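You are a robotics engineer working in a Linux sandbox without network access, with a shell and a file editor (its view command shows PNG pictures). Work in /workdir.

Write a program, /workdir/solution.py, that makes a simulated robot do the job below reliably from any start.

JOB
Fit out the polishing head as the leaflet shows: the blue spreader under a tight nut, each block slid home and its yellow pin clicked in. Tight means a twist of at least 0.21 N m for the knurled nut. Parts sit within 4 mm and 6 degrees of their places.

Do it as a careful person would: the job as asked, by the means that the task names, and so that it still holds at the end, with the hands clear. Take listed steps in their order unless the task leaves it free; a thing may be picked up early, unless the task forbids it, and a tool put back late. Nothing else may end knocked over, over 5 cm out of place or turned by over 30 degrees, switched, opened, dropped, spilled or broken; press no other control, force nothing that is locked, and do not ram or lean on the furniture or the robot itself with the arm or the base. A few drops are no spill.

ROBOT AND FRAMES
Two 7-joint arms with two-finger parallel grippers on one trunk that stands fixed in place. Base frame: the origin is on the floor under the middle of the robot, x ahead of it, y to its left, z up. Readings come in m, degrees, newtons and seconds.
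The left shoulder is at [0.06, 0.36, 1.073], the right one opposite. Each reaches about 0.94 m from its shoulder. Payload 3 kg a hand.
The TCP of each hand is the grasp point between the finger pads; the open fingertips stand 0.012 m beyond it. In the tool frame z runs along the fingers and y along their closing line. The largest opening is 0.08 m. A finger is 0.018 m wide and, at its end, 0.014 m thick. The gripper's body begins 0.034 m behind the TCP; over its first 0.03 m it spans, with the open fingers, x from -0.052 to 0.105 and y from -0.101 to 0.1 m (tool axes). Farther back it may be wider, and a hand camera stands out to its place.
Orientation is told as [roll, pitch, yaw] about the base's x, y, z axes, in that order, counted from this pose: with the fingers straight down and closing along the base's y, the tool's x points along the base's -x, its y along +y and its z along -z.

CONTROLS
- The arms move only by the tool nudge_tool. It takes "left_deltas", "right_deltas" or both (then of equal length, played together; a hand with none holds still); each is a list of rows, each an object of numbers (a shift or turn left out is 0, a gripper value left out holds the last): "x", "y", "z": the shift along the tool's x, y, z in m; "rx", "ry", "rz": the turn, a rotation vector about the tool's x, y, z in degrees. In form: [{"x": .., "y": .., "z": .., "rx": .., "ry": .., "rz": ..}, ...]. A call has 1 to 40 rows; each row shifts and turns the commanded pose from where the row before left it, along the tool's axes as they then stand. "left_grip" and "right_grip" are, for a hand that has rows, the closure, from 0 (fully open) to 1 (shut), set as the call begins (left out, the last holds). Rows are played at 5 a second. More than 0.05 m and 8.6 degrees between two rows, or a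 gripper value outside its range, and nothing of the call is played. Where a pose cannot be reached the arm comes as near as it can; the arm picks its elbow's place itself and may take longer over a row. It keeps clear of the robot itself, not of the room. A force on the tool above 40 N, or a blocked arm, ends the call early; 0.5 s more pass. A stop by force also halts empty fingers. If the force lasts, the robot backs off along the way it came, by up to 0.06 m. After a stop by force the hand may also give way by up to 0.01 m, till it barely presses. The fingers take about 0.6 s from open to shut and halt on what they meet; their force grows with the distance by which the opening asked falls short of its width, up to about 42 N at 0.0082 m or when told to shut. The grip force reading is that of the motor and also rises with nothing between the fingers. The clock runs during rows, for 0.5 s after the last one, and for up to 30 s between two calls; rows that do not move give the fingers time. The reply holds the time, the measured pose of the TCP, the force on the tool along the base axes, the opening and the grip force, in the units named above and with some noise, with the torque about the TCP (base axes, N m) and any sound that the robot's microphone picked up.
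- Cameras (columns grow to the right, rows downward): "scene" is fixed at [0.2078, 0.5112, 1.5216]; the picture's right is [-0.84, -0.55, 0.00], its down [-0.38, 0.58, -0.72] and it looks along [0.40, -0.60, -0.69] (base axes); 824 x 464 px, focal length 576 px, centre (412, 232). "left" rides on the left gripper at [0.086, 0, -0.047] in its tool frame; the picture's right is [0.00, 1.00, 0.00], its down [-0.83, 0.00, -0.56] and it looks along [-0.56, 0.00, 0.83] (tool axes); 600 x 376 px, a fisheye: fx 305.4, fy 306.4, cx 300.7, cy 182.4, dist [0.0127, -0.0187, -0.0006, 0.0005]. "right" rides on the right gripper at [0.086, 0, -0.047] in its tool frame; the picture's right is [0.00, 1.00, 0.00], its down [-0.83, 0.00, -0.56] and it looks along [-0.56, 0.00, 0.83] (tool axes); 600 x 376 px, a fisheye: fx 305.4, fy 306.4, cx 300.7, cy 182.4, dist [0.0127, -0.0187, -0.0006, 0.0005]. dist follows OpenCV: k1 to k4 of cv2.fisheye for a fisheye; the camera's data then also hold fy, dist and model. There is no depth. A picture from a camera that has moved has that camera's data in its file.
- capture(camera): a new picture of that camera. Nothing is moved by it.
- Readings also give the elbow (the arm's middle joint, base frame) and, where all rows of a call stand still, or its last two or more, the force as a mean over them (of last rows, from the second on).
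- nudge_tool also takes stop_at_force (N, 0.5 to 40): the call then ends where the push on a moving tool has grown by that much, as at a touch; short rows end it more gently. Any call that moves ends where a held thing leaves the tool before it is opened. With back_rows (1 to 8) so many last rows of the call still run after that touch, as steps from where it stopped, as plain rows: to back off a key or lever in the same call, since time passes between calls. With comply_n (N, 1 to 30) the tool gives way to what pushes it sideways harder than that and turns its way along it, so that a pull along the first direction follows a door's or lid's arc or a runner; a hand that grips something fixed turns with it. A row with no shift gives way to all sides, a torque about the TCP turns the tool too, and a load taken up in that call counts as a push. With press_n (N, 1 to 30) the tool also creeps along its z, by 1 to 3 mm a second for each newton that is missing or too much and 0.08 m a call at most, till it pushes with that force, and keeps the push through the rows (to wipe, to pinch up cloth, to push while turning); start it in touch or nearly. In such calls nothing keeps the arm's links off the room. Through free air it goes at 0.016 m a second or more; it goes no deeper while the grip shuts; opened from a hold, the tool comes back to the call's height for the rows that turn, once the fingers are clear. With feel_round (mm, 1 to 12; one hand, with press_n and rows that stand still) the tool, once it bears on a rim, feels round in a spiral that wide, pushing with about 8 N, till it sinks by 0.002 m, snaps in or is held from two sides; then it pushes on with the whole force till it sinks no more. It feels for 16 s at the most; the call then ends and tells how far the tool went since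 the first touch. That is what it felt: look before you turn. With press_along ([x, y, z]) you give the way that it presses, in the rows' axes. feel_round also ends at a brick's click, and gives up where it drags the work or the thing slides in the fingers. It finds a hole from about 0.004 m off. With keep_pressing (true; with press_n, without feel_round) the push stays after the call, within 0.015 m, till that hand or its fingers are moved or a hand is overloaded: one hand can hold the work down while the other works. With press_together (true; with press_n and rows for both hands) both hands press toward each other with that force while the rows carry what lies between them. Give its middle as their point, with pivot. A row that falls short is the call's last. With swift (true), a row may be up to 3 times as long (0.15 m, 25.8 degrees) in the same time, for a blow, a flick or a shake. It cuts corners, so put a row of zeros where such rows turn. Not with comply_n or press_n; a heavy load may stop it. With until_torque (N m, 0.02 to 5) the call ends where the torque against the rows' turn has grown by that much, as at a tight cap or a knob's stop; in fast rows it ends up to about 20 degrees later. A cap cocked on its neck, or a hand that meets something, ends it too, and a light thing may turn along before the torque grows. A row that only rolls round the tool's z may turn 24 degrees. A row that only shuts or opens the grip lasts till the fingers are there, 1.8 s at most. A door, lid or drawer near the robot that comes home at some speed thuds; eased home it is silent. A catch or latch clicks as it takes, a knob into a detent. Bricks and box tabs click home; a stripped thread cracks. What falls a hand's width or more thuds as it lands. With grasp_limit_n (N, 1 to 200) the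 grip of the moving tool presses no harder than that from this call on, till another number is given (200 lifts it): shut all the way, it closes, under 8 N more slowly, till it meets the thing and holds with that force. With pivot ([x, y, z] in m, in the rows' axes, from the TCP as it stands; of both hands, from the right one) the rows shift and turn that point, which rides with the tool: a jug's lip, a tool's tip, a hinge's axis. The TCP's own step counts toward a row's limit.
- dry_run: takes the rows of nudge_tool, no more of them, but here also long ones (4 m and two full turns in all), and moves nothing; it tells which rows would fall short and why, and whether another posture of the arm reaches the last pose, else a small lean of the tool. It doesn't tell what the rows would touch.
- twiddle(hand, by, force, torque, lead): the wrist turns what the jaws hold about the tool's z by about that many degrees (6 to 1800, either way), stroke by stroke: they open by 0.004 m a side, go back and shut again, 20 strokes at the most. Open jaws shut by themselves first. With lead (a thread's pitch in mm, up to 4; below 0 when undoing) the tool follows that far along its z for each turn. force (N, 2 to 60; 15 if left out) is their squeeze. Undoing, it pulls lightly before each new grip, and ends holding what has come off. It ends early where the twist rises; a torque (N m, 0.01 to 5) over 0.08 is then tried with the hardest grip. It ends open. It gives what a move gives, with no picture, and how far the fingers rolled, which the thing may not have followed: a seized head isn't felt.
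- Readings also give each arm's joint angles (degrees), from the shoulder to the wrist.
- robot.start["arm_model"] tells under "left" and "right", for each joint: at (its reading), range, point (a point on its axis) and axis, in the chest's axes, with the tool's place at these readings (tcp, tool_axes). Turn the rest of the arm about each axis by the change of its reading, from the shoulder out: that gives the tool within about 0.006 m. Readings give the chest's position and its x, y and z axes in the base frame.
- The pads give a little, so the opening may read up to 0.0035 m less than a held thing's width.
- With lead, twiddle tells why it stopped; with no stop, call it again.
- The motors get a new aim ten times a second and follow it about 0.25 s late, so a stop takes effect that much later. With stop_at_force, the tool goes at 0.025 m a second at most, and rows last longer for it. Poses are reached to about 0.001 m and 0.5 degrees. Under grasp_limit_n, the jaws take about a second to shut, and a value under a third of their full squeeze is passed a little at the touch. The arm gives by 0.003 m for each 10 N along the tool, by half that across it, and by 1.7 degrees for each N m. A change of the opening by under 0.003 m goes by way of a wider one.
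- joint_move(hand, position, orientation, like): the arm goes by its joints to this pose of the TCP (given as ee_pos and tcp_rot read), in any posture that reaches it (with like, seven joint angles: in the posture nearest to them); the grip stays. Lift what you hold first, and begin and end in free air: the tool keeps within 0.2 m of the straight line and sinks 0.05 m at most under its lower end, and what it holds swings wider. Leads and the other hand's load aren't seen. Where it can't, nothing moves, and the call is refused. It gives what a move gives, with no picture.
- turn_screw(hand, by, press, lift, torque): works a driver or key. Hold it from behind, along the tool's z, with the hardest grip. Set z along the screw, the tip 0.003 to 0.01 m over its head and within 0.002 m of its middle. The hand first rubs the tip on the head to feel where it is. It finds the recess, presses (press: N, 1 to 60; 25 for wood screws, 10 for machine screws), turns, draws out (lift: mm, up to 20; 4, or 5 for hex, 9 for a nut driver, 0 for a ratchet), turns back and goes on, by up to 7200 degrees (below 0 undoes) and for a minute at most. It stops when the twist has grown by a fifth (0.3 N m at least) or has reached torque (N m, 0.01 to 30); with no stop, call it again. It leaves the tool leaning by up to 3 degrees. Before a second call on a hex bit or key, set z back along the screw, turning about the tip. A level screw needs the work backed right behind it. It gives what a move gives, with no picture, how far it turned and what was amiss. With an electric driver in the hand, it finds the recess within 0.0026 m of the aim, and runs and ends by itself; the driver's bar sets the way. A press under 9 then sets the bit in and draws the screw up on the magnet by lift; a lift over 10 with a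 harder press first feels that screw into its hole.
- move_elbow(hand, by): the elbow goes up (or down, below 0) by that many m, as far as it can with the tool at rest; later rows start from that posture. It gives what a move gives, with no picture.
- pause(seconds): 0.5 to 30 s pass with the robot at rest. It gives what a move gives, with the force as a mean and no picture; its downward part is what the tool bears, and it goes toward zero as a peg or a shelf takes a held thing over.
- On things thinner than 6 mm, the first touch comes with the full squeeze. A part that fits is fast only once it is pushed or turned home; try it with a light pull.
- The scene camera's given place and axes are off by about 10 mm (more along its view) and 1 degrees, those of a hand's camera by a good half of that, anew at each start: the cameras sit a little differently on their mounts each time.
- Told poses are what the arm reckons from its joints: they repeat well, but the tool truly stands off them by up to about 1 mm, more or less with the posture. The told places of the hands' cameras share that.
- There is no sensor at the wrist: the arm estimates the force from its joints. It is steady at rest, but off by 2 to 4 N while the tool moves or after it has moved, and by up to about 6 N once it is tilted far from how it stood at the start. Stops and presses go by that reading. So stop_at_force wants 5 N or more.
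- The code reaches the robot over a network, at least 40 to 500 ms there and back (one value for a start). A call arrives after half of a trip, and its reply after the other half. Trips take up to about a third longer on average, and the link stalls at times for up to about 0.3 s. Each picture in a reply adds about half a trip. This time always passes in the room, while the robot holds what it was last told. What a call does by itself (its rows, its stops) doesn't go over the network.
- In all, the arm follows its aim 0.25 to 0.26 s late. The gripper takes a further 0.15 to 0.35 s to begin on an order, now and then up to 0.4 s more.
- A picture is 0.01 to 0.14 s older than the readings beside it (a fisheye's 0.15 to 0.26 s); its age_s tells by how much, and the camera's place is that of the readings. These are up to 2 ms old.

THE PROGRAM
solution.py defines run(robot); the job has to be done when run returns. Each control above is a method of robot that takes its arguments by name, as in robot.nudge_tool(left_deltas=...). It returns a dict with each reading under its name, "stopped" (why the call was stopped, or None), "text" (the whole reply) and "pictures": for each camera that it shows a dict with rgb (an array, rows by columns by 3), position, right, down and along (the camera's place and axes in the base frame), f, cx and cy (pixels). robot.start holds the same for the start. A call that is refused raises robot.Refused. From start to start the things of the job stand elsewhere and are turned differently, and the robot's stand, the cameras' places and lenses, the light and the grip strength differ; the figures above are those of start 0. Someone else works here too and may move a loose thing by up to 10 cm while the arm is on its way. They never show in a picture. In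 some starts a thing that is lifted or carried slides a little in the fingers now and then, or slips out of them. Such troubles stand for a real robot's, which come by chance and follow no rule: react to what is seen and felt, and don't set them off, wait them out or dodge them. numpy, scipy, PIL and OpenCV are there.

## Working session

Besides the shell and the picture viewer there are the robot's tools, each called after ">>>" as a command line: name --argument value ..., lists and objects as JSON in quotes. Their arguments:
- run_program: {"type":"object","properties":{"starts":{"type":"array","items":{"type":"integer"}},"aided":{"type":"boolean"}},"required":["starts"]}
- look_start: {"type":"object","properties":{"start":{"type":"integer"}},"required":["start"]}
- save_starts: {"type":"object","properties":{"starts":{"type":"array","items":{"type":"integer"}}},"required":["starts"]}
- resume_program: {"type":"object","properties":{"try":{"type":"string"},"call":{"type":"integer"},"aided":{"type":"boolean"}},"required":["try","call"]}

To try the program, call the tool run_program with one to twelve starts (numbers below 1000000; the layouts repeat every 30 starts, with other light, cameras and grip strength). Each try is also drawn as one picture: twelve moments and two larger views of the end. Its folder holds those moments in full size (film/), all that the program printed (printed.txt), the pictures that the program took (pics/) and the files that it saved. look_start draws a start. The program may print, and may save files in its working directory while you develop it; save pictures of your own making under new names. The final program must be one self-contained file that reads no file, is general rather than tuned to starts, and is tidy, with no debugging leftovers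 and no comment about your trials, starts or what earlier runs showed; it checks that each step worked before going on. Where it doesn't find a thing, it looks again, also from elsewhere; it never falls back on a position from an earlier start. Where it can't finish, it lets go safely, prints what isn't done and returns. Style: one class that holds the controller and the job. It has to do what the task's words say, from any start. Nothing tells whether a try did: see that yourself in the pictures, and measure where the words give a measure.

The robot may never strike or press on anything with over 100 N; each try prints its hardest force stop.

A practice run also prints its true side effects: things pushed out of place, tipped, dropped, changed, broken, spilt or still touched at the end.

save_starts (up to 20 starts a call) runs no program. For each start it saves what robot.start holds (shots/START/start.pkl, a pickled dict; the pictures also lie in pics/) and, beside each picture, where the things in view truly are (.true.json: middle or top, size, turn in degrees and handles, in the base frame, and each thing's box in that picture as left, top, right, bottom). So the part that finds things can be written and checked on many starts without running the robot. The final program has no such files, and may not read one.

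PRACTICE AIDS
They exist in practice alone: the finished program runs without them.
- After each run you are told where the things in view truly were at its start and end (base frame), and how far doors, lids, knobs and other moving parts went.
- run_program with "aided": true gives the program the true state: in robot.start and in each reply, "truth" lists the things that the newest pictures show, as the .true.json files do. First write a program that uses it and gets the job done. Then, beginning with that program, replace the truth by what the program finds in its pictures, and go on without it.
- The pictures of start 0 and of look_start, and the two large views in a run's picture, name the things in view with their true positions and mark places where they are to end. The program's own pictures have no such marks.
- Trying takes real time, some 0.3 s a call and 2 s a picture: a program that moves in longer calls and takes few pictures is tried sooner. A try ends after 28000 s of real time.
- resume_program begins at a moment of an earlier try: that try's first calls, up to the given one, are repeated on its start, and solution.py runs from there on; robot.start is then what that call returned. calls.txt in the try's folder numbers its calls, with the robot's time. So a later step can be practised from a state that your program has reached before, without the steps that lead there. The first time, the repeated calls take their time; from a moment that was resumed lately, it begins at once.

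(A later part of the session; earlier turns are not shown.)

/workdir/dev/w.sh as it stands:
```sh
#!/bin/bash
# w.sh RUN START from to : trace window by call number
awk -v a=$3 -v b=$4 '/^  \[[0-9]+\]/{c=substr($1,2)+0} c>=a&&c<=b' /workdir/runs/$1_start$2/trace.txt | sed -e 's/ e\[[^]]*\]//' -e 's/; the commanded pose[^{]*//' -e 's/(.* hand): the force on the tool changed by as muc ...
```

View /workdir/v/a.png

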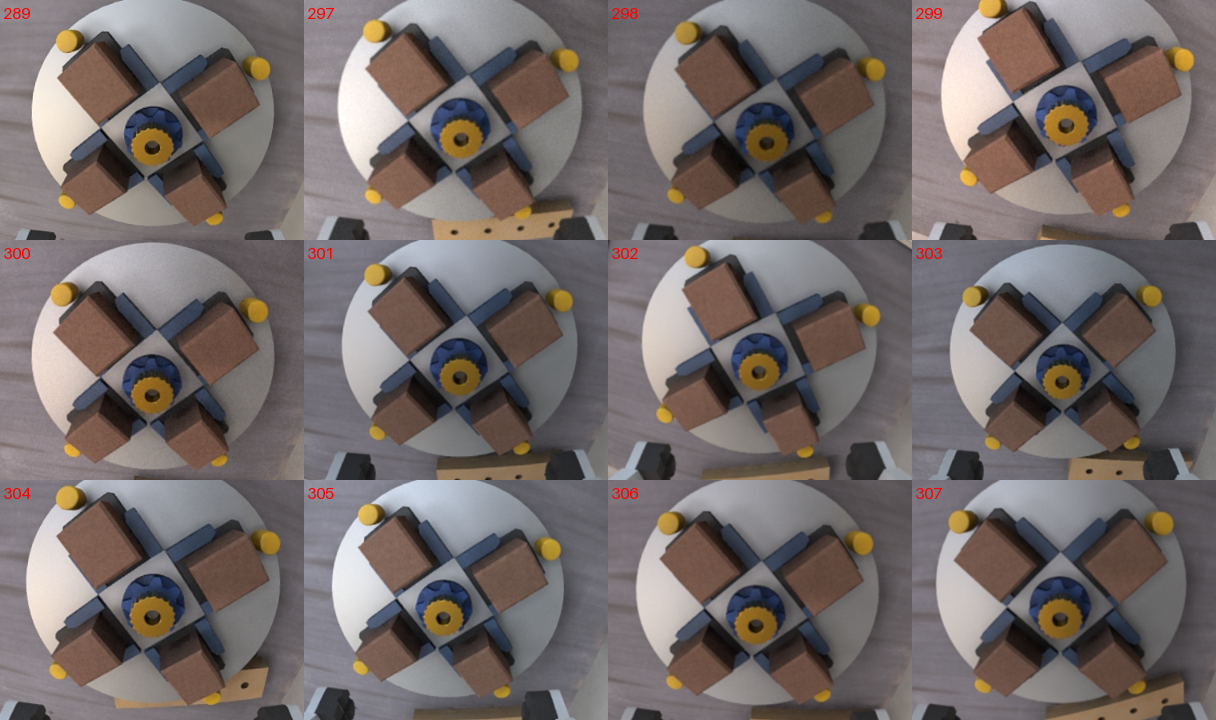

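```bash
cd /workdir/dev; cat ../runs/028*/trace.txt | awk '/^> fit_block/{f=1;n=0;s=""} f&&/^< bring/{g=1;next} g&&/^  \[/{n++; s=s (index($0,"STOP")?"S":".")} /^< is_seated|^Trouble/{if(f)print s; f=0;g=0}' | sort | uniq -c; ./w.sh 028 298 45 84 170 | grep -v pause; ./w.sh 028 299 243 282 170 | grep -v pause
```

```text
      4 
     10 ....S....
      1 ....S...S........
      3 S........
     33 S...S....
      1 S...S...S...S....
  [45] r {13 grip: 0.0} t94.4 [0.5857 -0.139 0.9403] [-0.3 20.1 22.9] F[2.0 0.0 -1.0] Tz-0.09 w0.0799 q[13 24 11 103 -5 73 3]  
  [47] pic#13 right
  [48] r {7 grip: 0.0} t99.0 [0.7205 -0.2609 0.8621] [-0.2 20.2 8.3] F[0.2 0.5 0.4] Tz0.04 w0.0799 q[5 48 4 75 -3 78 2]  
  [50] pic#14 right
  [51] r {7} t103.3 [0.7203 -0.2608 0.9188] [-0.2 20.1 8.4] F[2.0 -0.1 0.2] Tz-0.06 w0.0799 q[5 44 5 74 -3 83 2]  
  [52] joint r {} t106.9 [0.3896 -0.3604 1.0533] [-0.2 0.1 0.0] F[1.4 -0.7 0.0] Tz0.05 w0.0799 q[0 -39 0 158 0 62 0]  
  [53] l {13 grip: 0.0} t110.5 [0.655 0.3153 0.9019] [-0.1 19.9 -4.2] F[-0.2 0.4 -1.5] Tz-0.12 w0.0799 q[-11 32 18 98 -9 72 6]  
  [55] pic#15 left
  [56] l {13 grip: 0.0} t116.1 [0.5552 -0.0204 0.8624] [0.0 20.3 -37.5] F[-0.6 0.2 0.0] Tz-0.07 w0.0799 q[15 43 28 89 -19 73 11]  
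  [58] pic#16 left
  [59] l {7} t120.5 [0.5556 -0.0198 0.9195] [0.0 20.2 -37.4] F[-1.1 1.5 -0.8] Tz-0.08 w0.0799 q[14 38 29 88 -17 79 10]  
  [60] joint l {} t123.4 [0.3591 0.6208 1.0527] [-0.1 -0.2 41.0] F[-0.3 -0.3 -0.9] Tz0.02 w0.0799 q[-40 -25 -1 148 0 58 0]  
  [61] r {13 grip: 0.0} t126.8 [0.5405 -0.2159 0.863] [0.0 19.8 16.5] F[0.6 -0.5 0.4] Tz-0.09 w0.0799 q[9 21 8 122 -3 58 3]  
  [63] pic#17 right
  [64] r {7} t131.2 [0.541 -0.2155 0.9196] [0.0 19.7 16.4] F[0.7 -1.4 -1.1] Tz-0.26 w0.0799 q[8 15 8 120 -2 65 2]  
  [65] joint r {} t133.8 [0.3892 -0.3602 1.0529] [0.3 -0.1 -0.1] F[1.6 -0.6 0.3] Tz-0.09 w0.0799 q[0 -39 0 158 0 62 0]  
  [66] l {20 grip: 0.0} t138.6 [0.6781 0.0543 0.8242] [-0.5 20.1 -26.4] F[-0.5 0.8 -1.4] Tz-0.18 w0.0799 q[12 59 23 65 -19 80 8]  
  [68] pic#18 left
  [69] l {8 grip: 0.0} t143.1 [0.6027 0.1332 0.9613] [-0.2 20.0 -22.7] F[-1.0 0.8 -0.4] Tz-0.16 w0.0799 q[0 28 27 97 -11 78 7]  
  [71] pic#19 left
> examine block [0.4845 0.257  0.7365]
  [72] l {13 grip: 0.0} t148.7 [0.4743 0.2913 0.8585] [0.3 -10.0 -73.6] F[0.7 0.0 0.4] Tz-0.05 w0.0799 q[-23 4 32 155 22 19 -85]  
  [74] pic#20 left
  [75] l {13 grip: 0.0} t154.0 [0.5167 0.2724 0.8586] [0.0 -9.9 -153.7] F[-0.5 0.1 -0.6] Tz-0.09 w0.0799 q[-29 14 38 139 -5 38 -141]  
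  [77] pic#21 left
  [78] l {25 grip: 0.0} t161.7 [0.4812 0.2565 0.8633] [-0.2 5.0 6.4] F[0.2 0.7 -0.2] Tz-0.07 w0.0799 q[-7 6 20 147 0 32 20]  
  [80] pic#22 left
    locate <block@[0.4834 0.2576 0.7193] y81.6 t0 s0.97>
> pick <spreader@[ 0.7883 -0.0108  0.7193] y-3 t0 right lean10 off[0.    0.    0.017] turnNone way0 sw0.000 w0.046 cost47 yaws 222>45 seat [ 0.6947 -0.1239  0.7683] t0.0 
  [81] l {7} t169.4 [0.4811 0.2567 0.9196] [-0.2 5.0 6.3] F[-0.4 0.4 -0.8] Tz-0.12 w0.0799 q[-6 -3 20 146 4 41 16]  
  [82] joint l {} t171.4 [0.3587 0.62 1.0532] [-0.4 -0.1 40.9] F[-0.6 0.4 -0.7] Tz-0.05 w0.0799 q[-40 -26 -1 148 0 58 0]  
  [83] r {33 grip: 0.275} t178.8 [0.7875 -0.0118 0.785] [0.0 9.8 -138.3] F[-0.4 -0.5 0.0] Tz0.06 w0.0581 q[13 69 22 57 -22 48 -188]  
  [243] pic#44 left
    measure <seat block [0.8353 0.0147 0.7634] s0.99>
< is_seated = True
> pick <block@[0.7144 0.3456 0.7194] y108 t0 left lean0 off[0.    0.    0.029] turnNone way0 sw0.000 w0.034 cost2 yaws -72>0 seat [0.6141 0.035  0.7194] t0 final=False>
  [244] l {28 grip: 0.425} t517.5 [0.714 0.3456 0.7981] [0.0 0.0 -72.2] F[0.4 -0.1 1.5] Tz-0.02 w0.046 q[-15 42 17 102 -19 39 -59]  
  [246] pic#45 left
    measure <block@[0.7145 0.346  0.7194] y108.7 t0 s0.99>
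  [247] l {2} t520.5 [0.7144 0.3457 0.7839] [0.0 0.0 -71.2] F[-0.5 -1.1 1.3] Tz-0.13 w0.046 q[-14 44 17 101 -19 38 -58]  
  [248] l {8 stop_at_force: 7.0} t522.9 [0.7142 0.3459 0.7507] [0.0 0.0 -71.2] F[-0.5 -1.6 2.0] Tz0.05 w0.046 q[-13 48 15 100 -20 35 -58]  
  [250] pic#46 left
    measure <block@[0.7143 0.3464 0.7199] y108.7 t0 s0.85>
  [251] l {2 stop_at_force: 10.0} t526.0 [0.7142 0.3456 0.7487] [0.0 0.0 -71.2] F[1.3 -1.6 2.9] Tz0.01 w0.046 q[-13 48 15 100 -20 35 -58]  
  [252] l {2 stop_at_force: 10.0} t527.3 [0.714 0.3467 0.7487] [0.0 0.0 -71.2] F[0.7 -1.8 2.2] Tz-0.06 w0.046 q[-14 48 15 100 -20 35 -58]  
  [253] l {2 grasp_limit_n: 12.0 grip: 1.0} t529.3 [0.714 0.3467 0.7487] [0.0 0.0 -71.2] F[0.5 -2.0 3.3] Tz-0.05 w0.0338 q[-14 48 15 100 -20 35 -58]  
  [254] l {2 grasp_limit_n: 200.0 grip: 1.0} t531.0 [0.714 0.3467 0.7487] [0.0 0.0 -71.2] F[0.7 -1.9 3.0] Tz0.0 w0.0338 q[-14 48 15 100 -20 35 -58]  
  [256] pic#47 left
    sag 0.0008
  [257] l {7} t535.1 [0.7138 0.3466 0.7719] [-0.1 0.0 -71.2] F[-0.6 0.1 0.7] Tz-0.14 w0.0338 q[-14 45 16 101 -19 37 -58]  
< pick = True
> set_down <block@[0.7143 0.3464 0.7199] y109 t0 left lean0 off[0.    0.    0.029] turnNone way0 sw0.000 w0.034 cost2 yaws -71>0 seat [0.6141 0.035  0.7194] t0 final=Fals
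  [258] l {17} t539.3 [0.6134 0.0356 0.7764] [0.1 0.0 -0.6] F[0.6 0.2 1.9] Tz-0.06 w0.0338 q[22 42 8 104 -10 34 36]  
  [260] pic#48 left
    sag 0.0015
  [261] l {3 stop_at_force: 10.0} t542.7 [0.6136 0.0358 0.7643] [0.1 0.0 -0.1] F[2.4 0.6 -0.1] Tz0.03 w0.0338 q[23 43 8 104 -10 34 36]  
  [262] l {2 stop_at_force: 10.0} t543.9 [0.6139 0.0347 0.7637] [0.1 0.0 -0.1] F[1.9 0.4 -0.8] Tz-0.05 w0.0338 q[23 43 8 104 -10 34 36]  
< bring = ([0.6138 0.035  0.7482] 0.0000 0)
  [263] l {8 stop_at_force: 6.0} t546.3 [0.6141 0.034 0.749] [0.0 0.0 -0.1] F[-0.2 0.2 1.9] Tz-0.08 w0.0338 q[23 45 7 103 -10 32 37] STOP:row 8 force
  [264] l {2 grip: 0.5} t548.0 [0.6141 0.034 0.7489] [0.0 0.0 -0.1] F[-0.3 0.1 1.9] Tz-0.07 w0.0399 q[23 45 7 103 -10 32 37]  
  [265] l {5} t549.8 [0.614 0.0339 0.7891] [0.0 0.0 -0.1] F[0.4 0.8 2.4] Tz-0.11 w0.0399 q[23 40 8 105 -9 36 36]  
  [267] pic#49 left
  [268] l {9 grip: 0.0} t554.4 [0.6307 0.0257 0.9317] [-0.1 19.9 -30.2] F[-0.3 -0.9 1.2] Tz-0.24 w0.0798 q[20 42 15 76 -9 83 5]  
  [270] pic#50 left
> examine block [0.6151 0.0319 0.7366]
  [271] l {31 grip: 0.0} t563.6 [0.6454 0.0136 0.8588] [0.1 -10.0 148.9] F[0.7 -0.2 3.0] Tz-0.09 w0.0798 q[-1 52 42 83 -35 69 -162]  
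  [273] pic#51 left
  [274] l {13 grip: 0.0} t568.8 [0.6384 0.0587 0.8588] [0.1 -10.0 -130.4] F[0.8 0.7 2.4] Tz-0.1 w0.0798 q[-6 41 36 101 -17 48 -95]  
  [276] pic#52 left
  [277] l {25 grip: 0.0} t576.5 [0.5838 0.0154 0.8589] [0.2 -10.0 29.4] F[0.5 -1.7 1.8] Tz-0.02 w0.0798 q[44 29 -10 114 -8 34 71]  
  [279] pic#53 left
    locate <block@[0.6139 0.0332 0.7194] y0.0 t0 s0.96>
> pick <block@[0.6139 0.0332 0.7194] y0 t0 right lean30 off[0.    0.    0.032] turnNone way0 sw0.000 w0.042 cost59 yaws 90>225 seat [ 0.8344 -0.0653  0.7634] t0.0 final=T
  [280] l {7} t594.7 [0.5834 0.0156 0.9199] [0.2 -10.0 29.3] F[-0.8 -0.5 2.0] Tz-0.13 w0.0798 q[45 22 -10 113 -8 41 70]  
  [281] joint l {} t598.3 [0.3602 0.6204 1.053] [-0.1 0.0 40.9] F[-0.3 -0.1 1.2] Tz-0.15 w0.0798 q[-40 -25 -1 147 0 58 0]  
  [282] r {21 grip: 0.325} t603.4 [0.6147 0.0335 0.8019] [-0.2 29.8 90.0] F[1.3 0.8 0.3] Tz-0.06 w0.0536 q[33 57 12 71 -33 78 -34]  
```

```bash
cd /workdir/dev; for r in 023 024 027 028; do echo $r; for d in ../runs/${r}_*; do awk -v d=${d##*start} '/^> fit_block/{f=1;n=0;s=""} f&&/^< bring/{g=1;next} g&&/^  \[/{if(!n)c=$1; n++; s=s (index($0,"STOP")?"S":".")} /^< is_seated|^Trouble/{if(f&&n>9)print "  ",d,c,s; f=0;g=0}' $d/trace.txt; done; done
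```

```text
023
   231 [237] S..S...S....
024
027
   287 [228] ...S...S....
   289 [153] S................
   289 [236] S................
   290 [266] ...S........
   291 [227] S..S...S........
   295 [206] ...S...S....
   295 [260] ...S...S....
028
   289 [210] ....S...S........
   300 [151] S...S...S...S....
```

```bash
cd /workdir/dev; ./w.sh 028 300 146 168 200; ./w.sh 028 289 205 227 200
```

```text
  [146] r {7} t250.5 [0.6002 -0.0989 0.7738] [0.2 4.9 -22.8] F[-1.0 0.3 -2.3] Tz-0.02 w0.0336 q[24 37 2 112 5 34 44]  
< pick = True
> fit_block <block@[ 0.6    -0.0992  0.7212] y158 t0 right lean5 off[0.   0.   0.03] turnNone way0 sw0.000 w0.034 cost15 yaws -23>225 seat [ 0.7843 -0.1339  0.764 ] t0.0 final=True>
  [147] r {40} t259.1 [0.8142 -0.1046 0.8172] [0.0 4.8 -135.2] F[-2.2 -1.1 -1.4] Tz0.06 w0.0336 q[-1 70 36 55 -36 60 -194]  
  [148] pause r {seconds: 0.5} t260.2 [0.8142 -0.1047 0.8167] [0.0 4.8 -134.8] F[-2.6 -1.7 -0.5] Tz0.03 w0.0336 q[-1 70 36 55 -36 60 -194]  
  [149] pic#24 right
    sag -0.0017
  [150] r {3 stop_at_force: 10.0} t261.7 [0.8124 -0.1053 0.8053] [0.0 4.9 -134.8] F[-2.0 -1.0 0.5] Tz0.1 w0.0336 q[-1 70 36 56 -37 59 -194]  
< bring = ([ 0.8127 -0.1056  0.7933] 224.9581 5.0000)
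  [151] r {6 stop_at_force: 6.0} t263.4 [0.8133 -0.1052 0.7948] [0.0 5.0 -134.6] F[-1.6 -0.3 2.4] Tz0.07 w0.0336 q[0 72 35 54 -37 58 -195] STOP:row 6 force
  [152] r {3 stop_at_force: 14.0} t264.6 [0.8108 -0.1078 0.7949] [0.0 5.0 -135.1] F[-1.7 0.3 1.6] Tz0.02 w0.0336 q[-1 71 35 56 -37 58 -194]  
  [153] r {2 grip: 0.525} t266.0 [0.8107 -0.1085 0.7947] [0.0 5.0 -135.1] F[-2.6 0.6 1.4] Tz0.03 w0.0375 q[-1 71 35 57 -37 58 -194]  
  [154] r {2 grip: 1.0} t267.2 [0.8107 -0.1085 0.7948] [0.0 5.0 -135.1] F[-2.7 0.6 1.6] Tz0.02 w0.0336 q[-1 71 35 57 -37 58 -194]  
  [155] r {17 stop_at_force: 14.0} t270.9 [0.7866 -0.1323 0.7952] [0.1 5.4 -135.2] F[1.7 2.4 3.6] Tz-0.04 w0.0336 q[-7 64 36 72 -38 51 -191] STOP:row 15 force
  [156] r {3 stop_at_force: 20.0} t272.1 [0.7892 -0.1309 0.7949] [-0.2 4.6 -135.4] F[-3.6 -1.5 4.3] Tz0.0 w0.0336 q[-6 65 36 69 -37 53 -192]  
  [157] r {2 grip: 0.525} t273.5 [0.7891 -0.1295 0.794] [-0.2 4.6 -134.9] F[-1.4 -1.0 1.3] Tz0.09 w0.0375 q[-6 65 36 69 -37 53 -192]  
  [158] r {2 grip: 1.0} t274.9 [0.789 -0.1295 0.7941] [-0.3 4.6 -134.9] F[-1.2 -0.6 1.7] Tz0.08 w0.0336 q[-6 65 36 69 -37 53 -192]  
  [159] r {7 stop_at_force: 20.0} t276.5 [0.7865 -0.1318 0.7946] [0.0 5.1 -135.0] F[2.8 2.2 1.8] Tz0.05 w0.0336 q[-7 64 36 71 -38 52 -192] STOP:row 5 force
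  [160] r {3 stop_at_force: 26.0} t277.8 [0.7894 -0.1304 0.7942] [0.0 4.4 -135.0] F[-0.1 -1.1 3.6] Tz0.12 w0.0336 q[-6 65 36 69 -38 53 -192]  
  [161] r {2 grip: 0.525} t279.5 [0.7893 -0.1292 0.7931] [0.0 4.4 -134.9] F[0.0 0.5 1.2] Tz0.11 w0.0375 q[-6 65 35 69 -38 53 -192]  
  [162] r {2 grip: 1.0} t280.9 [0.7893 -0.1292 0.7929] [0.0 4.3 -134.9] F[0.0 -0.1 1.5] Tz0.14 w0.0339 q[-6 65 35 69 -38 53 -192]  
  [163] r {7 stop_at_force: 26.0} t282.6 [0.7868 -0.1317 0.7935] [0.1 5.0 -135.0] F[2.6 0.4 1.0] Tz0.06 w0.0339 q[-7 64 36 71 -38 52 -191] STOP:row 6 force
  [164] r {2 grip: 0.5} t284.7 [0.7868 -0.1316 0.7934] [0.2 5.0 -135.1] F[-0.4 -1.3 0.5] Tz0.07 w0.0398 q[-7 64 35 71 -38 52 -191]  
  [165] r {5} t286.3 [0.7865 -0.132 0.8325] [-0.1 4.6 -135.1] F[-1.4 -2.3 2.0] Tz-0.01 w0.0398 q[-8 60 37 72 -36 55 -192]  
  [166] pause r {seconds: 0.5} t287.4 [0.7865 -0.1321 0.8326] [-0.1 4.6 -135.1] F[-1.4 -1.6 1.9] Tz-0.01 w0.0398 q[-8 60 37 72 -36 55 -192]  
  [167] pic#25 right
    measure <seat block [ 0.784  -0.1334  0.764 ] s0.99>
< is_seated = True
> pick <block@[ 0.6463 -0.3145  0.72  ] y71 t0 right lean0 off[0.    0.    0.029] turnNone way0 sw0.000 w0.034 cost4 yaws 71>135 seat [ 0.7842 -0.2145  0.764 ] t0.0 final=True>
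  [168] r {28 grip: 0.425} t293.9 [0.646 -0.3149 0.7987] [0.2 -0.2 71.3] F[-1.0 -0.2 0.6] Tz0.09 w0.0459 q[-7 33 11 118 -11 30 -59]  
  [205] r {7} t378.6 [0.5883 0.1459 0.7713] [0.0 0.0 6.2] F[-0.7 0.4 -1.9] Tz0.01 w0.0337 q[43 56 1 78 -1 47 38]  
< pick = True
> fit_block <block@[0.5885 0.1458 0.7203] y186 t0 right lean0 off[0.    0.    0.029] turnNone way0 sw0.000 w0.034 cost2 yaws 6>-45 seat [ 0.7548 -0.0841  0.7642] t0.0 final=True>
  [206] r {16} t382.5 [0.7257 -0.0558 0.8168] [0.1 -0.1 -45.1] F[-0.5 -1.2 -1.2] Tz0.02 w0.0337 q[32 51 -10 79 10 50 65]  
  [207] pause r {seconds: 0.5} t383.7 [0.7256 -0.0556 0.8169] [0.1 -0.1 -45.1] F[-0.9 -1.0 -1.0] Tz0.03 w0.0337 q[32 51 -10 79 10 50 65]  
  [208] pic#34 right
    sag 0.0008
  [209] r {3 stop_at_force: 10.0} t385.5 [0.7253 -0.0547 0.8051] [0.1 -0.1 -45.1] F[-1.6 0.2 -0.9] Tz0.11 w0.0337 q[32 53 -10 79 10 49 65]  
< bring = ([ 0.7258 -0.055   0.7929] -44.9666 0.0000)
  [210] r {7 stop_at_force: 6.0} t387.6 [0.7261 -0.055 0.7931] [0.0 -0.1 -45.1] F[-3.0 -1.1 3.5] Tz0.02 w0.0337 q[32 54 -9 78 10 49 65]  
  [211] r {3 stop_at_force: 14.0} t388.9 [0.7288 -0.0573 0.7932] [0.0 0.0 -44.7] F[-1.9 1.2 2.1] Tz-0.01 w0.0337 q[31 54 -9 78 10 49 64]  
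  [212] r {2 grip: 0.525} t390.9 [0.7288 -0.0573 0.7932] [0.0 0.0 -44.7] F[-0.8 0.1 -1.5] Tz-0.02 w0.0376 q[31 54 -9 78 10 49 64]  
  [213] r {2 grip: 1.0} t392.4 [0.7288 -0.0573 0.7932] [0.0 0.0 -44.7] F[-0.8 0.1 -1.6] Tz-0.03 w0.0337 q[31 54 -9 78 10 49 64]  
  [214] r {17 stop_at_force: 14.0} t394.4 [0.7354 -0.0648 0.7931] [0.0 0.0 -44.8] F[-3.6 -1.1 3.4] Tz-0.04 w0.0337 q[30 55 -9 76 10 50 63] STOP:row 6 force
  [215] r {3 stop_at_force: 20.0} t395.7 [0.7337 -0.0626 0.7932] [0.0 0.0 -44.8] F[-0.1 -2.3 4.5] Tz0.05 w0.0337 q[31 55 -9 77 10 49 64]  
  [216] r {2 grip: 0.525} t397.7 [0.7335 -0.0626 0.7932] [0.0 0.0 -44.7] F[-0.4 -0.8 -0.5] Tz0.05 w0.0376 q[31 55 -9 77 10 49 64]  
  [217] r {2 grip: 1.0} t399.2 [0.7336 -0.0626 0.7932] [0.0 0.0 -44.7] F[-0.3 -0.5 -0.5] Tz0.07 w0.0337 q[31 55 -9 77 10 49 64]  
  [218] r {14 stop_at_force: 20.0} t400.9 [0.7356 -0.065 0.7934] [-0.1 0.1 -44.6] F[-3.4 -3.0 3.6] Tz0.02 w0.0337 q[30 55 -9 76 10 50 63] STOP:row 5 force
  [219] r {3 stop_at_force: 26.0} t402.3 [0.7338 -0.0615 0.7932] [0.1 0.0 -45.3] F[0.5 -0.3 3.5] Tz0.02 w0.0337 q[31 55 -9 77 10 49 64]  
  [220] r {2 grip: 0.525} t404.4 [0.7337 -0.0615 0.7932] [0.0 0.0 -45.3] F[-1.1 -0.4 -0.9] Tz0.01 w0.0376 q[31 55 -9 76 10 49 64]  
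  [221] r {2 grip: 1.0} t406.0 [0.7337 -0.0615 0.7932] [0.0 0.0 -45.3] F[-1.2 -0.4 -1.2] Tz0.03 w0.0337 q[31 55 -9 76 10 49 64]  
  [222] r {14 stop_at_force: 26.0} t409.5 [0.755 -0.0842 0.7933] [-0.1 0.3 -44.9] F[-14.9 6.1 8.8] Tz0.03 w0.0337 q[28 57 -9 72 10 52 62]  
  [223] r {2 grip: 0.5} t411.6 [0.7549 -0.0842 0.7933] [0.0 0.3 -44.9] F[0.0 0.5 -0.7] Tz-0.02 w0.0396 q[28 57 -9 72 10 52 62]  
  [224] r {5} t413.4 [0.7593 -0.0895 0.8289] [-0.1 0.3 -44.9] F[-0.6 -1.0 -0.6] Tz-0.07 w0.0396 q[28 54 -10 72 10 55 61]  
  [225] pause r {seconds: 0.5} t414.6 [0.7593 -0.0896 0.8288] [0.0 0.3 -44.9] F[-0.6 -1.1 -0.7] Tz-0.07 w0.0396 q[28 54 -10 72 10 55 61]  
  [226] pic#35 right
    measure <seat block [ 0.7546 -0.0829  0.7642] s0.99>
< is_seated = True
> pick <block@[0.7423 0.2997 0.7202] y136 t0 left lean0 off[0.    0.    0.029] turnNone way0 sw0.000 w0.034 cost4 yaws -44>0 seat [ 0.5951 -0.0044  0.7202] t0 final=False>
  [227] r {8} t417.4 [0.7588 -0.0892 0.9206] [0.0 0.3 -44.9] F[-0.4 0.6 -0.8] Tz-0.02 w0.0396 q[28 46 -10 72 9 63 62]  
```

>>> run_program --starts '[308,309,310,311,312,313,314,316,317,318,319,320]'

```text
start 308: the program ran to its end; ended at 558 s after 348 calls; force stops 0; side effects: none; picture: runs/029_start308/film.png
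truly, at the start (base frame, m): water spreader middle [0.641, 0.005, 0.724], turned 36.0 degrees; abrasive block middle [0.546, -0.041, 0.738], turned 60.0 degrees; abrasive block middle [0.591, 0.134, 0.738], turned 32.0 degrees; abrasive block middle [0.503, 0.059, 0.738], turned 84.0 degrees; abrasive block middle [0.517, 0.24, 0.738], turned 36.0 degrees; knurled nut middle [0.676, 0.087, 0.728], turned 178.0 degrees; locking pin middle [0.532, -0.15, 0.747], turned -80.0 degrees; locking pin middle [0.539, -0.19, 0.747], turned -80.0 degrees; locking pin middle [0.545, -0.229, 0.747], turned -80.0 degrees; locking pin middle [0.552, -0.269, 0.747], turned -80.0 degrees; pin rack middle [0.542, -0.209, 0.731], turned -80.0 degrees; laid stone strip middle [0.755, 0.207, 0.728], turned 44.0 degrees; laid stone strip middle [0.753, 0.102, 0.728], turned 44.0 degrees; laid stone strip middle [0.766, 0.154, 0.728], turned -46.0 degrees; laid stone strip middle [0.768, 0.259, 0.728], turned -46.0 degrees; laid stone strip middle [0.779, 0.206, 0.728], turned 44.0 degrees
truly, at the end (base frame, m): water spreader middle [0.694, -0.125, 0.773], turned 133.0 degrees; abrasive block middle [0.654, -0.084, 0.782], turned -45.0 degrees; abrasive block middle [0.735, -0.084, 0.782], turned -135.0 degrees; abrasive block middle [0.654, -0.165, 0.782], turned 45.0 degrees; abrasive block middle [0.736, -0.166, 0.782], turned 135.0 degrees; knurled nut middle [0.695, -0.125, 0.786], turned -15.0 degrees; locking pin middle [0.761, -0.059, 0.769], turned 94.0 degrees; locking pin middle [0.761, -0.192, 0.769], turned 4.0 degrees; locking pin middle [0.629, -0.059, 0.769], turned -175.0 degrees; locking pin middle [0.628, -0.192, 0.769], turned -45.0 degrees; pin rack middle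 [0.542, -0.21, 0.731], turned -80.0 degrees

start 309: the program ran to its end; ended at 790 s after 394 calls; force stops 0; side effects: none; picture: runs/029_start309/film.png
truly, at the start (base frame, m): water spreader middle [0.595, 0.062, 0.724], turned 102.0 degrees; abrasive block middle [0.628, 0.168, 0.738], turned 114.0 degrees; abrasive block middle [0.646, -0.05, 0.738], turned 24.0 degrees; abrasive block middle [0.692, 0.259, 0.738], turned -128.0 degrees; abrasive block middle [0.683, 0.061, 0.738], turned -11.0 degrees; knurled nut middle [0.829, 0.001, 0.728], turned -152.0 degrees; locking pin middle [0.663, -0.143, 0.747], turned -83.0 degrees; locking pin middle [0.667, -0.183, 0.747], turned -83.0 degrees; locking pin middle [0.672, -0.223, 0.747], turned -83.0 degrees; locking pin middle [0.677, -0.262, 0.747], turned -83.0 degrees; pin rack middle [0.67, -0.203, 0.731], turned -83.0 degrees; laid stone strip middle [0.855, 0.207, 0.728], turned 44.0 degrees; laid stone strip middle [0.868, 0.259, 0.728], turned -46.0 degrees; laid stone strip middle [0.858, 0.312, 0.728], turned 44.0 degrees; laid stone strip middle [0.866, 0.154, 0.728], turned -46.0 degrees; laid stone strip middle [0.879, 0.207, 0.728], turned 44.0 degrees
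truly, at the end (base frame, m): water spreader middle [0.795, -0.124, 0.773], turned 90.0 degrees; abrasive block middle [0.835, -0.084, 0.782], turned 45.0 degrees; abrasive block middle [0.836, -0.165, 0.782], turned 135.0 degrees; abrasive block middle [0.754, -0.165, 0.782], turned -135.0 degrees; abrasive block middle [0.755, -0.084, 0.782], turned -45.0 degrees; knurled nut middle [0.795, -0.125, 0.786], turned -179.0 degrees; locking pin middle [0.728, -0.058, 0.769], turned -170.0 degrees; locking pin middle [0.729, -0.192, 0.769], turned -58.0 degrees; locking pin middle [0.861, -0.191, 0.769], turned 12.0 degrees; locking pin middle [0.861, -0.058, 0.77], turned 92.0 degrees

start 310: the program ran to its end; ended at 678 s after 372 calls; force stops 0; side effects: none; picture: runs/029_start310/film.png
truly, at the start (base frame, m): water spreader middle [0.596, 0.11, 0.724], turned 56.0 degrees; abrasive block middle [0.46, 0.023, 0.738], turned -52.0 degrees; abrasive block middle [0.446, 0.118, 0.738], turned 40.0 degrees; abrasive block middle [0.536, 0.193, 0.738], turned 99.0 degrees; abrasive block middle [0.611, 0.195, 0.738], turned -68.0 degrees; knurled nut middle [0.52, 0.302, 0.728], turned -63.0 degrees; locking pin middle [0.48, -0.068, 0.747], turned -85.0 degrees; locking pin middle [0.483, -0.107, 0.747], turned -85.0 degrees; locking pin middle [0.486, -0.147, 0.747], turned -85.0 degrees; locking pin middle [0.489, -0.187, 0.747], turned -85.0 degrees; laid stone strip middle [0.708, 0.362, 0.728], turned 44.0 degrees; laid stone strip middle [0.705, 0.257, 0.728], turned 44.0 degrees; laid stone strip middle [0.718, 0.309, 0.728], turned -46.0 degrees; laid stone strip middle [0.731, 0.362, 0.728], turned 44.0 degrees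; laid stone strip middle [0.729, 0.256, 0.728], turned 44.0 degrees; laid stone strip middle [0.742, 0.309, 0.728], turned -46.0 degrees
truly, at the end (base frame, m): water spreader middle [0.644, -0.075, 0.773], turned 46.0 degrees; abrasive block middle [0.686, -0.035, 0.782], turned -135.0 degrees; abrasive block middle [0.685, -0.116, 0.782], turned 135.0 degrees; abrasive block middle [0.604, -0.035, 0.782], turned -45.0 degrees; abrasive block middle [0.605, -0.116, 0.782], turned 45.0 degrees; knurled nut middle [0.645, -0.075, 0.786], turned -2.0 degrees; locking pin middle [0.711, -0.009, 0.769], turned -175.0 degrees; locking pin middle [0.711, -0.142, 0.769], turned 10.0 degrees; locking pin middle [0.578, -0.009, 0.769], turned -173.0 degrees; locking pin middle [0.578, -0.142, 0.769], turned -59.0 degrees; pin rack middle [0.485, -0.127, 0.731], turned -85.0 degrees

start 311: the program ran to its end; ended at 758 s after 431 calls; force stops 0; side effects: none; picture: runs/029_start311/film.png
truly, at the start (base frame, m): water spreader middle [0.739, 0.176, 0.724], turned 39.0 degrees; abrasive block middle [0.658, -0.053, 0.738], turned 20.0 degrees; abrasive block middle [0.745, -0.016, 0.738], turned 168.0 degrees; abrasive block middle [0.74, 0.083, 0.738], turned 141.0 degrees; abrasive block middle [0.619, 0.125, 0.738], turned 153.0 degrees; knurled nut middle [0.693, -0.288, 0.728], turned -29.0 degrees; locking pin middle [0.583, -0.192, 0.747], turned -82.0 degrees; locking pin middle [0.588, -0.232, 0.747], turned -82.0 degrees; locking pin middle [0.594, -0.271, 0.747], turned -82.0 degrees; locking pin middle [0.599, -0.311, 0.747], turned -82.0 degrees; pin rack middle [0.591, -0.252, 0.731], turned -82.0 degrees; laid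 stone strip middle [0.855, 0.157, 0.728], turned 44.0 degrees; laid stone strip middle [0.858, 0.262, 0.728], turned 44.0 degrees; laid stone strip middle [0.868, 0.209, 0.728], turned -46.0 degrees; laid stone strip middle [0.866, 0.104, 0.728], turned -46.0 degrees; laid stone strip middle [0.853, 0.052, 0.728], turned 44.0 degrees
truly, at the end (base frame, m): water spreader middle [0.795, -0.175, 0.773], turned 92.0 degrees; abrasive block middle [0.835, -0.134, 0.782], turned -135.0 degrees; abrasive block middle [0.755, -0.134, 0.782], turned 135.0 degrees; abrasive block middle [0.754, -0.216, 0.782], turned -135.0 degrees; abrasive block middle [0.836, -0.215, 0.782], turned 135.0 degrees; knurled nut middle [0.795, -0.175, 0.786], turned 154.0 degrees; locking pin middle [0.862, -0.108, 0.77], turned 91.0 degrees; locking pin middle [0.861, -0.242, 0.769], turned 2.0 degrees; locking pin middle [0.729, -0.241, 0.769], turned -46.0 degrees; locking pin middle [0.728, -0.108, 0.769], turned -93.0 degrees; pin rack middle [0.591, -0.252, 0.731], turned -82.0 degrees

start 312: the program ran to its end; ended at 576 s after 345 calls; force stops 0; side effects: none; picture: runs/029_start312/film.png
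truly, at the start (base frame, m): water spreader middle [0.578, 0.089, 0.724], turned -19.0 degrees; abrasive block middle [0.701, 0.119, 0.738], turned -65.0 degrees; abrasive block middle [0.59, 0.367, 0.738], turned 66.0 degrees; abrasive block middle [0.615, 0.261, 0.738], turned -9.0 degrees; abrasive block middle [0.673, 0.34, 0.738], turned -60.0 degrees; knurled nut middle [0.697, 0.23, 0.728], turned -47.0 degrees; locking pin middle [0.604, 0.007, 0.747], turned -70.0 degrees; locking pin middle [0.617, -0.031, 0.747], turned -70.0 degrees; locking pin middle [0.631, -0.068, 0.747], turned -70.0 degrees; locking pin middle [0.645, -0.106, 0.747], turned -70.0 degrees; pin rack middle [0.624, -0.049, 0.731], turned -70.0 degrees; laid stone strip middle [0.805, 0.307, 0.728], turned 44.0 degrees; laid stone strip middle [0.808, 0.412, 0.728], turned 44.0 degrees; laid stone strip middle [0.818, 0.359, 0.728], turned -46.0 degrees
truly, at the end (base frame, m): water spreader middle [0.745, -0.024, 0.773], turned 54.0 degrees; abrasive block middle [0.786, -0.066, 0.782], turned 135.0 degrees; abrasive block middle [0.785, 0.016, 0.782], turned -135.0 degrees; abrasive block middle [0.704, 0.016, 0.782], turned -45.0 degrees; abrasive block middle [0.705, -0.066, 0.782], turned 45.0 degrees; knurled nut middle [0.745, -0.025, 0.786], turned 20.0 degrees; locking pin middle [0.812, 0.041, 0.77], turned -171.0 degrees; locking pin middle [0.679, -0.091, 0.769], turned -57.0 degrees; locking pin middle [0.679, 0.041, 0.769], turned -177.0 degrees

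start 313: the program ran to its end; ended at 820 s after 430 calls; force stops 0; side effects: none; picture: runs/029_start313/film.png
truly, at the start (base frame, m): water spreader middle [0.721, 0.112, 0.724], turned -103.0 degrees; abrasive block middle [0.626, 0.045, 0.738], turned -123.0 degrees; abrasive block middle [0.607, 0.162, 0.738], turned 22.0 degrees; abrasive block middle [0.6, 0.25, 0.738], turned 108.0 degrees; abrasive block middle [0.743, 0.295, 0.738], turned 132.0 degrees; knurled nut middle [0.682, 0.373, 0.728], turned 169.0 degrees; locking pin middle [0.654, -0.053, 0.747], turned -71.0 degrees; locking pin middle [0.667, -0.091, 0.747], turned -71.0 degrees; locking pin middle [0.68, -0.129, 0.747], turned -71.0 degrees; locking pin middle [0.693, -0.167, 0.747], turned -71.0 degrees; pin rack middle [0.674, -0.11, 0.731], turned -71.0 degrees
truly, at the end (base frame, m): water spreader middle [0.795, -0.024, 0.773], turned -45.0 degrees; abrasive block middle [0.836, -0.066, 0.782], turned 137.0 degrees; abrasive block middle [0.754, -0.066, 0.782], turned 45.0 degrees; abrasive block middle [0.835, 0.016, 0.782], turned -135.0 degrees; abrasive block middle [0.755, 0.016, 0.782], turned 135.0 degrees; knurled nut middle [0.795, -0.025, 0.786], turned 166.0 degrees; locking pin middle [0.861, 0.041, 0.769], turned -105.0 degrees; locking pin middle [0.729, 0.041, 0.769], turned -76.0 degrees; locking pin middle [0.728, -0.092, 0.769], turned -71.0 degrees

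start 314: the program ran to its end; ended at 598 s after 348 calls; force stops 0; side effects: none; picture: runs/029_start314/film.png
truly, at the start (base frame, m): water spreader middle [0.696, -0.268, 0.724], turned -32.0 degrees; abrasive block middle [0.541, 0.024, 0.738], turned -116.0 degrees; abrasive block middle [0.603, 0.27, 0.738], turned -175.0 degrees; abrasive block middle [0.523, 0.166, 0.738], turned 19.0 degrees; abrasive block middle [0.658, 0.189, 0.738], turned 39.0 degrees; knurled nut middle [0.644, 0.056, 0.728], turned 178.0 degrees; locking pin middle [0.501, -0.143, 0.747], turned -98.0 degrees; locking pin middle [0.495, -0.183, 0.747], turned -98.0 degrees; locking pin middle [0.49, -0.223, 0.747], turned -98.0 degrees; locking pin middle [0.484, -0.262, 0.747], turned -98.0 degrees; pin rack middle [0.492, -0.203, 0.731], turned -98.0 degrees; laid stone strip middle [0.753, 0.102, 0.728], turned 44.0 degrees; laid stone strip middle [0.755, 0.207, 0.728], turned 44.0 degrees; laid stone strip middle [0.766, 0.154, 0.728], turned -46.0 degrees; laid stone strip middle [0.777, 0.101, 0.728], turned 44.0 degrees; laid stone strip middle [0.779, 0.206, 0.728], turned 44.0 degrees
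truly, at the end (base frame, m): water spreader middle [0.696, -0.125, 0.773], turned -90.0 degrees; abrasive block middle [0.736, -0.085, 0.782], turned 45.0 degrees; abrasive block middle [0.654, -0.084, 0.782], turned 135.0 degrees; abrasive block middle [0.736, -0.165, 0.782], turned 135.0 degrees; abrasive block middle [0.655, -0.166, 0.782], turned -135.0 degrees; knurled nut middle [0.695, -0.125, 0.786], turned -48.0 degrees; locking pin middle [0.762, -0.058, 0.769], turned 92.0 degrees; locking pin middle [0.761, -0.192, 0.769], turned 7.0 degrees; locking pin middle [0.628, -0.059, 0.769], turned -175.0 degrees; locking pin middle [0.628, -0.192, 0.769], turned -59.0 degrees; pin rack middle [0.492, -0.203, 0.731], turned -98.0 degrees

start 316: the program ran to its end; ended at 808 s after 417 calls; force stops 0; side effects: none; picture: runs/029_start316/film.png
truly, at the start (base frame, m): water spreader middle [0.729, -0.005, 0.724], turned 68.0 degrees; abrasive block middle [0.696, -0.118, 0.738], turned 74.0 degrees; abrasive block middle [0.642, -0.019, 0.738], turned 145.0 degrees; abrasive block middle [0.606, 0.105, 0.738], turned -31.0 degrees; abrasive block middle [0.711, 0.178, 0.738], turned 46.0 degrees; knurled nut middle [0.862, -0.125, 0.728], turned 170.0 degrees; locking pin middle [0.608, -0.149, 0.747], turned -84.0 degrees; locking pin middle [0.612, -0.188, 0.747], turned -84.0 degrees; locking pin middle [0.617, -0.228, 0.747], turned -84.0 degrees; locking pin middle [0.621, -0.268, 0.747], turned -84.0 degrees; pin rack middle [0.615, -0.208, 0.731], turned -84.0 degrees
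truly, at the end (base frame, m): water spreader middle [0.795, -0.225, 0.773], turned 90.0 degrees; abrasive block middle [0.754, -0.185, 0.782], turned -45.0 degrees; abrasive block middle [0.836, -0.185, 0.782], turned 45.0 degrees; abrasive block middle [0.836, -0.266, 0.782], turned 135.0 degrees; abrasive block middle [0.754, -0.266, 0.782], turned -135.0 degrees; knurled nut middle [0.795, -0.225, 0.786], turned 109.0 degrees; locking pin middle [0.861, -0.159, 0.769], turned 90.0 degrees; locking pin middle [0.861, -0.292, 0.769], turned 1.0 degrees; locking pin middle [0.729, -0.159, 0.769], turned -170.0 degrees; locking pin middle [0.729, -0.291, 0.769], turned -55.0 degrees; pin rack middle [0.615, -0.208, 0.731], turned -84.0 degrees

start 317: the program ran to its end; ended at 661 s after 340 calls; force stops 0; side effects: none; picture: runs/029_start317/film.png
truly, at the start (base frame, m): water spreader middle [0.658, 0.093, 0.724], turned 141.0 degrees; abrasive block middle [0.41, 0.302, 0.738], turned -1.0 degrees; abrasive block middle [0.405, 0.171, 0.738], turned -17.0 degrees; abrasive block middle [0.547, 0.273, 0.738], turned -85.0 degrees; abrasive block middle [0.523, 0.18, 0.738], turned 161.0 degrees; knurled nut middle [0.45, 0.071, 0.728], turned -146.0 degrees; locking pin middle [0.411, -0.064, 0.747], turned -85.0 degrees; locking pin middle [0.415, -0.103, 0.747], turned -85.0 degrees; locking pin middle [0.419, -0.143, 0.747], turned -85.0 degrees; locking pin middle [0.422, -0.183, 0.747], turned -85.0 degrees; pin rack middle [0.417, -0.123, 0.731], turned -85.0 degrees; leaflet middle [0.855, -0.083, 0.853], turned -89.0 degrees; laid stone strip middle [0.653, 0.202, 0.728], turned 44.0 degrees; laid stone strip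 middle [0.655, 0.307, 0.728], turned 44.0 degrees; laid stone strip middle [0.666, 0.254, 0.728], turned -46.0 degrees; laid stone strip middle [0.677, 0.201, 0.728], turned 44.0 degrees
truly, at the end (base frame, m): water spreader middle [0.596, -0.025, 0.773], turned -136.0 degrees; abrasive block middle [0.555, 0.016, 0.782], turned -45.0 degrees; abrasive block middle [0.555, -0.066, 0.782], turned 45.0 degrees; abrasive block middle [0.636, -0.065, 0.782], turned 135.0 degrees; abrasive block middle [0.636, 0.015, 0.782], turned 45.0 degrees; knurled nut middle [0.595, -0.025, 0.786], turned -54.0 degrees; locking pin middle [0.662, 0.041, 0.769], turned 95.0 degrees; locking pin middle [0.529, -0.091, 0.769], turned -85.0 degrees; locking pin middle [0.529, 0.041, 0.769], turned -170.0 degrees; locking pin middle [0.661, -0.092, 0.769], turned 10.0 degrees; pin rack middle [0.417, -0.124, 0.731], turned -85.0 degrees; broken stone strip middle [0.633, 0.578, 0.724], turned -28.0 degrees

start 318: the program ran to its end; ended at 584 s after 343 calls; force stops 0; side effects: none; picture: runs/029_start318/film.png
truly, at the start (base frame, m): water spreader middle [0.586, 0.124, 0.724], turned 72.0 degrees; abrasive block middle [0.581, 0.039, 0.738], turned 25.0 degrees; abrasive block middle [0.493, 0.143, 0.738], turned 115.0 degrees; abrasive block middle [0.618, 0.204, 0.738], turned 127.0 degrees; abrasive block middle [0.584, 0.329, 0.738], turned 112.0 degrees; knurled nut middle [0.739, 0.072, 0.728], turned -6.0 degrees; locking pin middle [0.56, -0.086, 0.747], turned -97.0 degrees; locking pin middle [0.555, -0.125, 0.747], turned -97.0 degrees; locking pin middle [0.55, -0.165, 0.747], turned -97.0 degrees; locking pin middle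 [0.545, -0.205, 0.747], turned -97.0 degrees; pin rack middle [0.553, -0.145, 0.731], turned -97.0 degrees; laid stone strip middle [0.755, 0.257, 0.728], turned 44.0 degrees; laid stone strip middle [0.768, 0.309, 0.728], turned -46.0 degrees; laid stone strip middle [0.766, 0.204, 0.728], turned -46.0 degrees; laid stone strip middle [0.779, 0.256, 0.728], turned 44.0 degrees; laid stone strip middle [0.758, 0.362, 0.728], turned 44.0 degrees
truly, at the end (base frame, m): water spreader middle [0.695, -0.076, 0.773], turned 45.0 degrees; abrasive block middle [0.735, -0.034, 0.782], turned -135.0 degrees; abrasive block middle [0.736, -0.116, 0.782], turned 135.0 degrees; abrasive block middle [0.654, -0.035, 0.782], turned 135.0 degrees; abrasive block middle [0.654, -0.115, 0.782], turned -135.0 degrees; knurled nut middle [0.695, -0.075, 0.786], turned 104.0 degrees; locking pin middle [0.761, -0.009, 0.769], turned 92.0 degrees; locking pin middle [0.761, -0.142, 0.769], turned 7.0 degrees; locking pin middle [0.629, -0.009, 0.769], turned -179.0 degrees; locking pin middle [0.629, -0.141, 0.769], turned -60.0 degrees; pin rack middle [0.553, -0.145, 0.731], turned -97.0 degrees

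start 319: the program ran to its end; ended at 753 s after 449 calls; force stops 0; side effects: none; picture: runs/029_start319/film.png
truly, at the start (base frame, m): water spreader middle [0.727, 0.184, 0.724], turned 138.0 degrees; abrasive block middle [0.618, -0.059, 0.738], turned -170.0 degrees; abrasive block middle [0.688, 0.073, 0.738], turned -9.0 degrees; abrasive block middle [0.589, 0.145, 0.738], turned 6.0 degrees; abrasive block middle [0.742, 0.3, 0.738], turned 136.0 degrees; knurled nut middle [0.606, 0.018, 0.728], turned 22.0 degrees; locking pin middle [0.592, -0.157, 0.747], turned -92.0 degrees; locking pin middle [0.591, -0.197, 0.747], turned -92.0 degrees; locking pin middle [0.589, -0.237, 0.747], turned -92.0 degrees; locking pin middle [0.588, -0.277, 0.747], turned -92.0 degrees; pin rack middle [0.59, -0.217, 0.731], turned -92.0 degrees
truly, at the end (base frame, m): water spreader middle [0.795, -0.124, 0.773], turned 46.0 degrees; abrasive block middle [0.835, -0.166, 0.782], turned -45.0 degrees; abrasive block middle [0.836, -0.084, 0.782], turned 45.0 degrees; abrasive block middle [0.755, -0.084, 0.782], turned -45.0 degrees; abrasive block middle [0.755, -0.166, 0.782], turned -135.0 degrees; knurled nut middle [0.795, -0.125, 0.786], turned 86.0 degrees; locking pin middle [0.862, -0.192, 0.769], turned 25.0 degrees; locking pin middle [0.861, -0.059, 0.769], turned 93.0 degrees; locking pin middle [0.729, -0.059, 0.769], turned -178.0 degrees; locking pin middle [0.729, -0.191, 0.769], turned -57.0 degrees; pin rack middle [0.59, -0.217, 0.731], turned -92.0 degrees

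start 320: the program ran to its end; ended at 755 s after 393 calls; force stops 0; side effects: none; picture: runs/029_start320/film.png
truly, at the start (base frame, m): water spreader middle [0.65, 0.118, 0.724], turned -2.0 degrees; abrasive block middle [0.721, -0.167, 0.738], turned -168.0 degrees; abrasive block middle [0.61, 0.194, 0.738], turned 114.0 degrees; abrasive block middle [0.78, 0.107, 0.738], turned 2.0 degrees; abrasive block middle [0.739, 0.236, 0.738], turned 1.0 degrees; knurled nut middle [0.634, 0.341, 0.728], turned 73.0 degrees; locking pin middle [0.612, -0.028, 0.747], turned -88.0 degrees; locking pin middle [0.613, -0.068, 0.747], turned -88.0 degrees; locking pin middle [0.615, -0.108, 0.747], turned -88.0 degrees; locking pin middle [0.616, -0.148, 0.747], turned -88.0 degrees; pin rack middle [0.614, -0.088, 0.731], turned -88.0 degrees
truly, at the end (base frame, m): water spreader middle [0.795, -0.025, 0.773], turned -91.0 degrees; abrasive block middle [0.835, -0.066, 0.782], turned 135.0 degrees; abrasive block middle [0.836, 0.016, 0.782], turned -137.0 degrees; abrasive block middle [0.755, -0.066, 0.782], turned 45.0 degrees; abrasive block middle [0.755, 0.016, 0.782], turned -45.0 degrees; knurled nut middle [0.795, -0.025, 0.786], turned -124.0 degrees; locking pin middle [0.861, 0.041, 0.769], turned -152.0 degrees; locking pin middle [0.729, -0.091, 0.769], turned -71.0 degrees; locking pin middle [0.728, 0.041, 0.769], turned -90.0 degrees
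```

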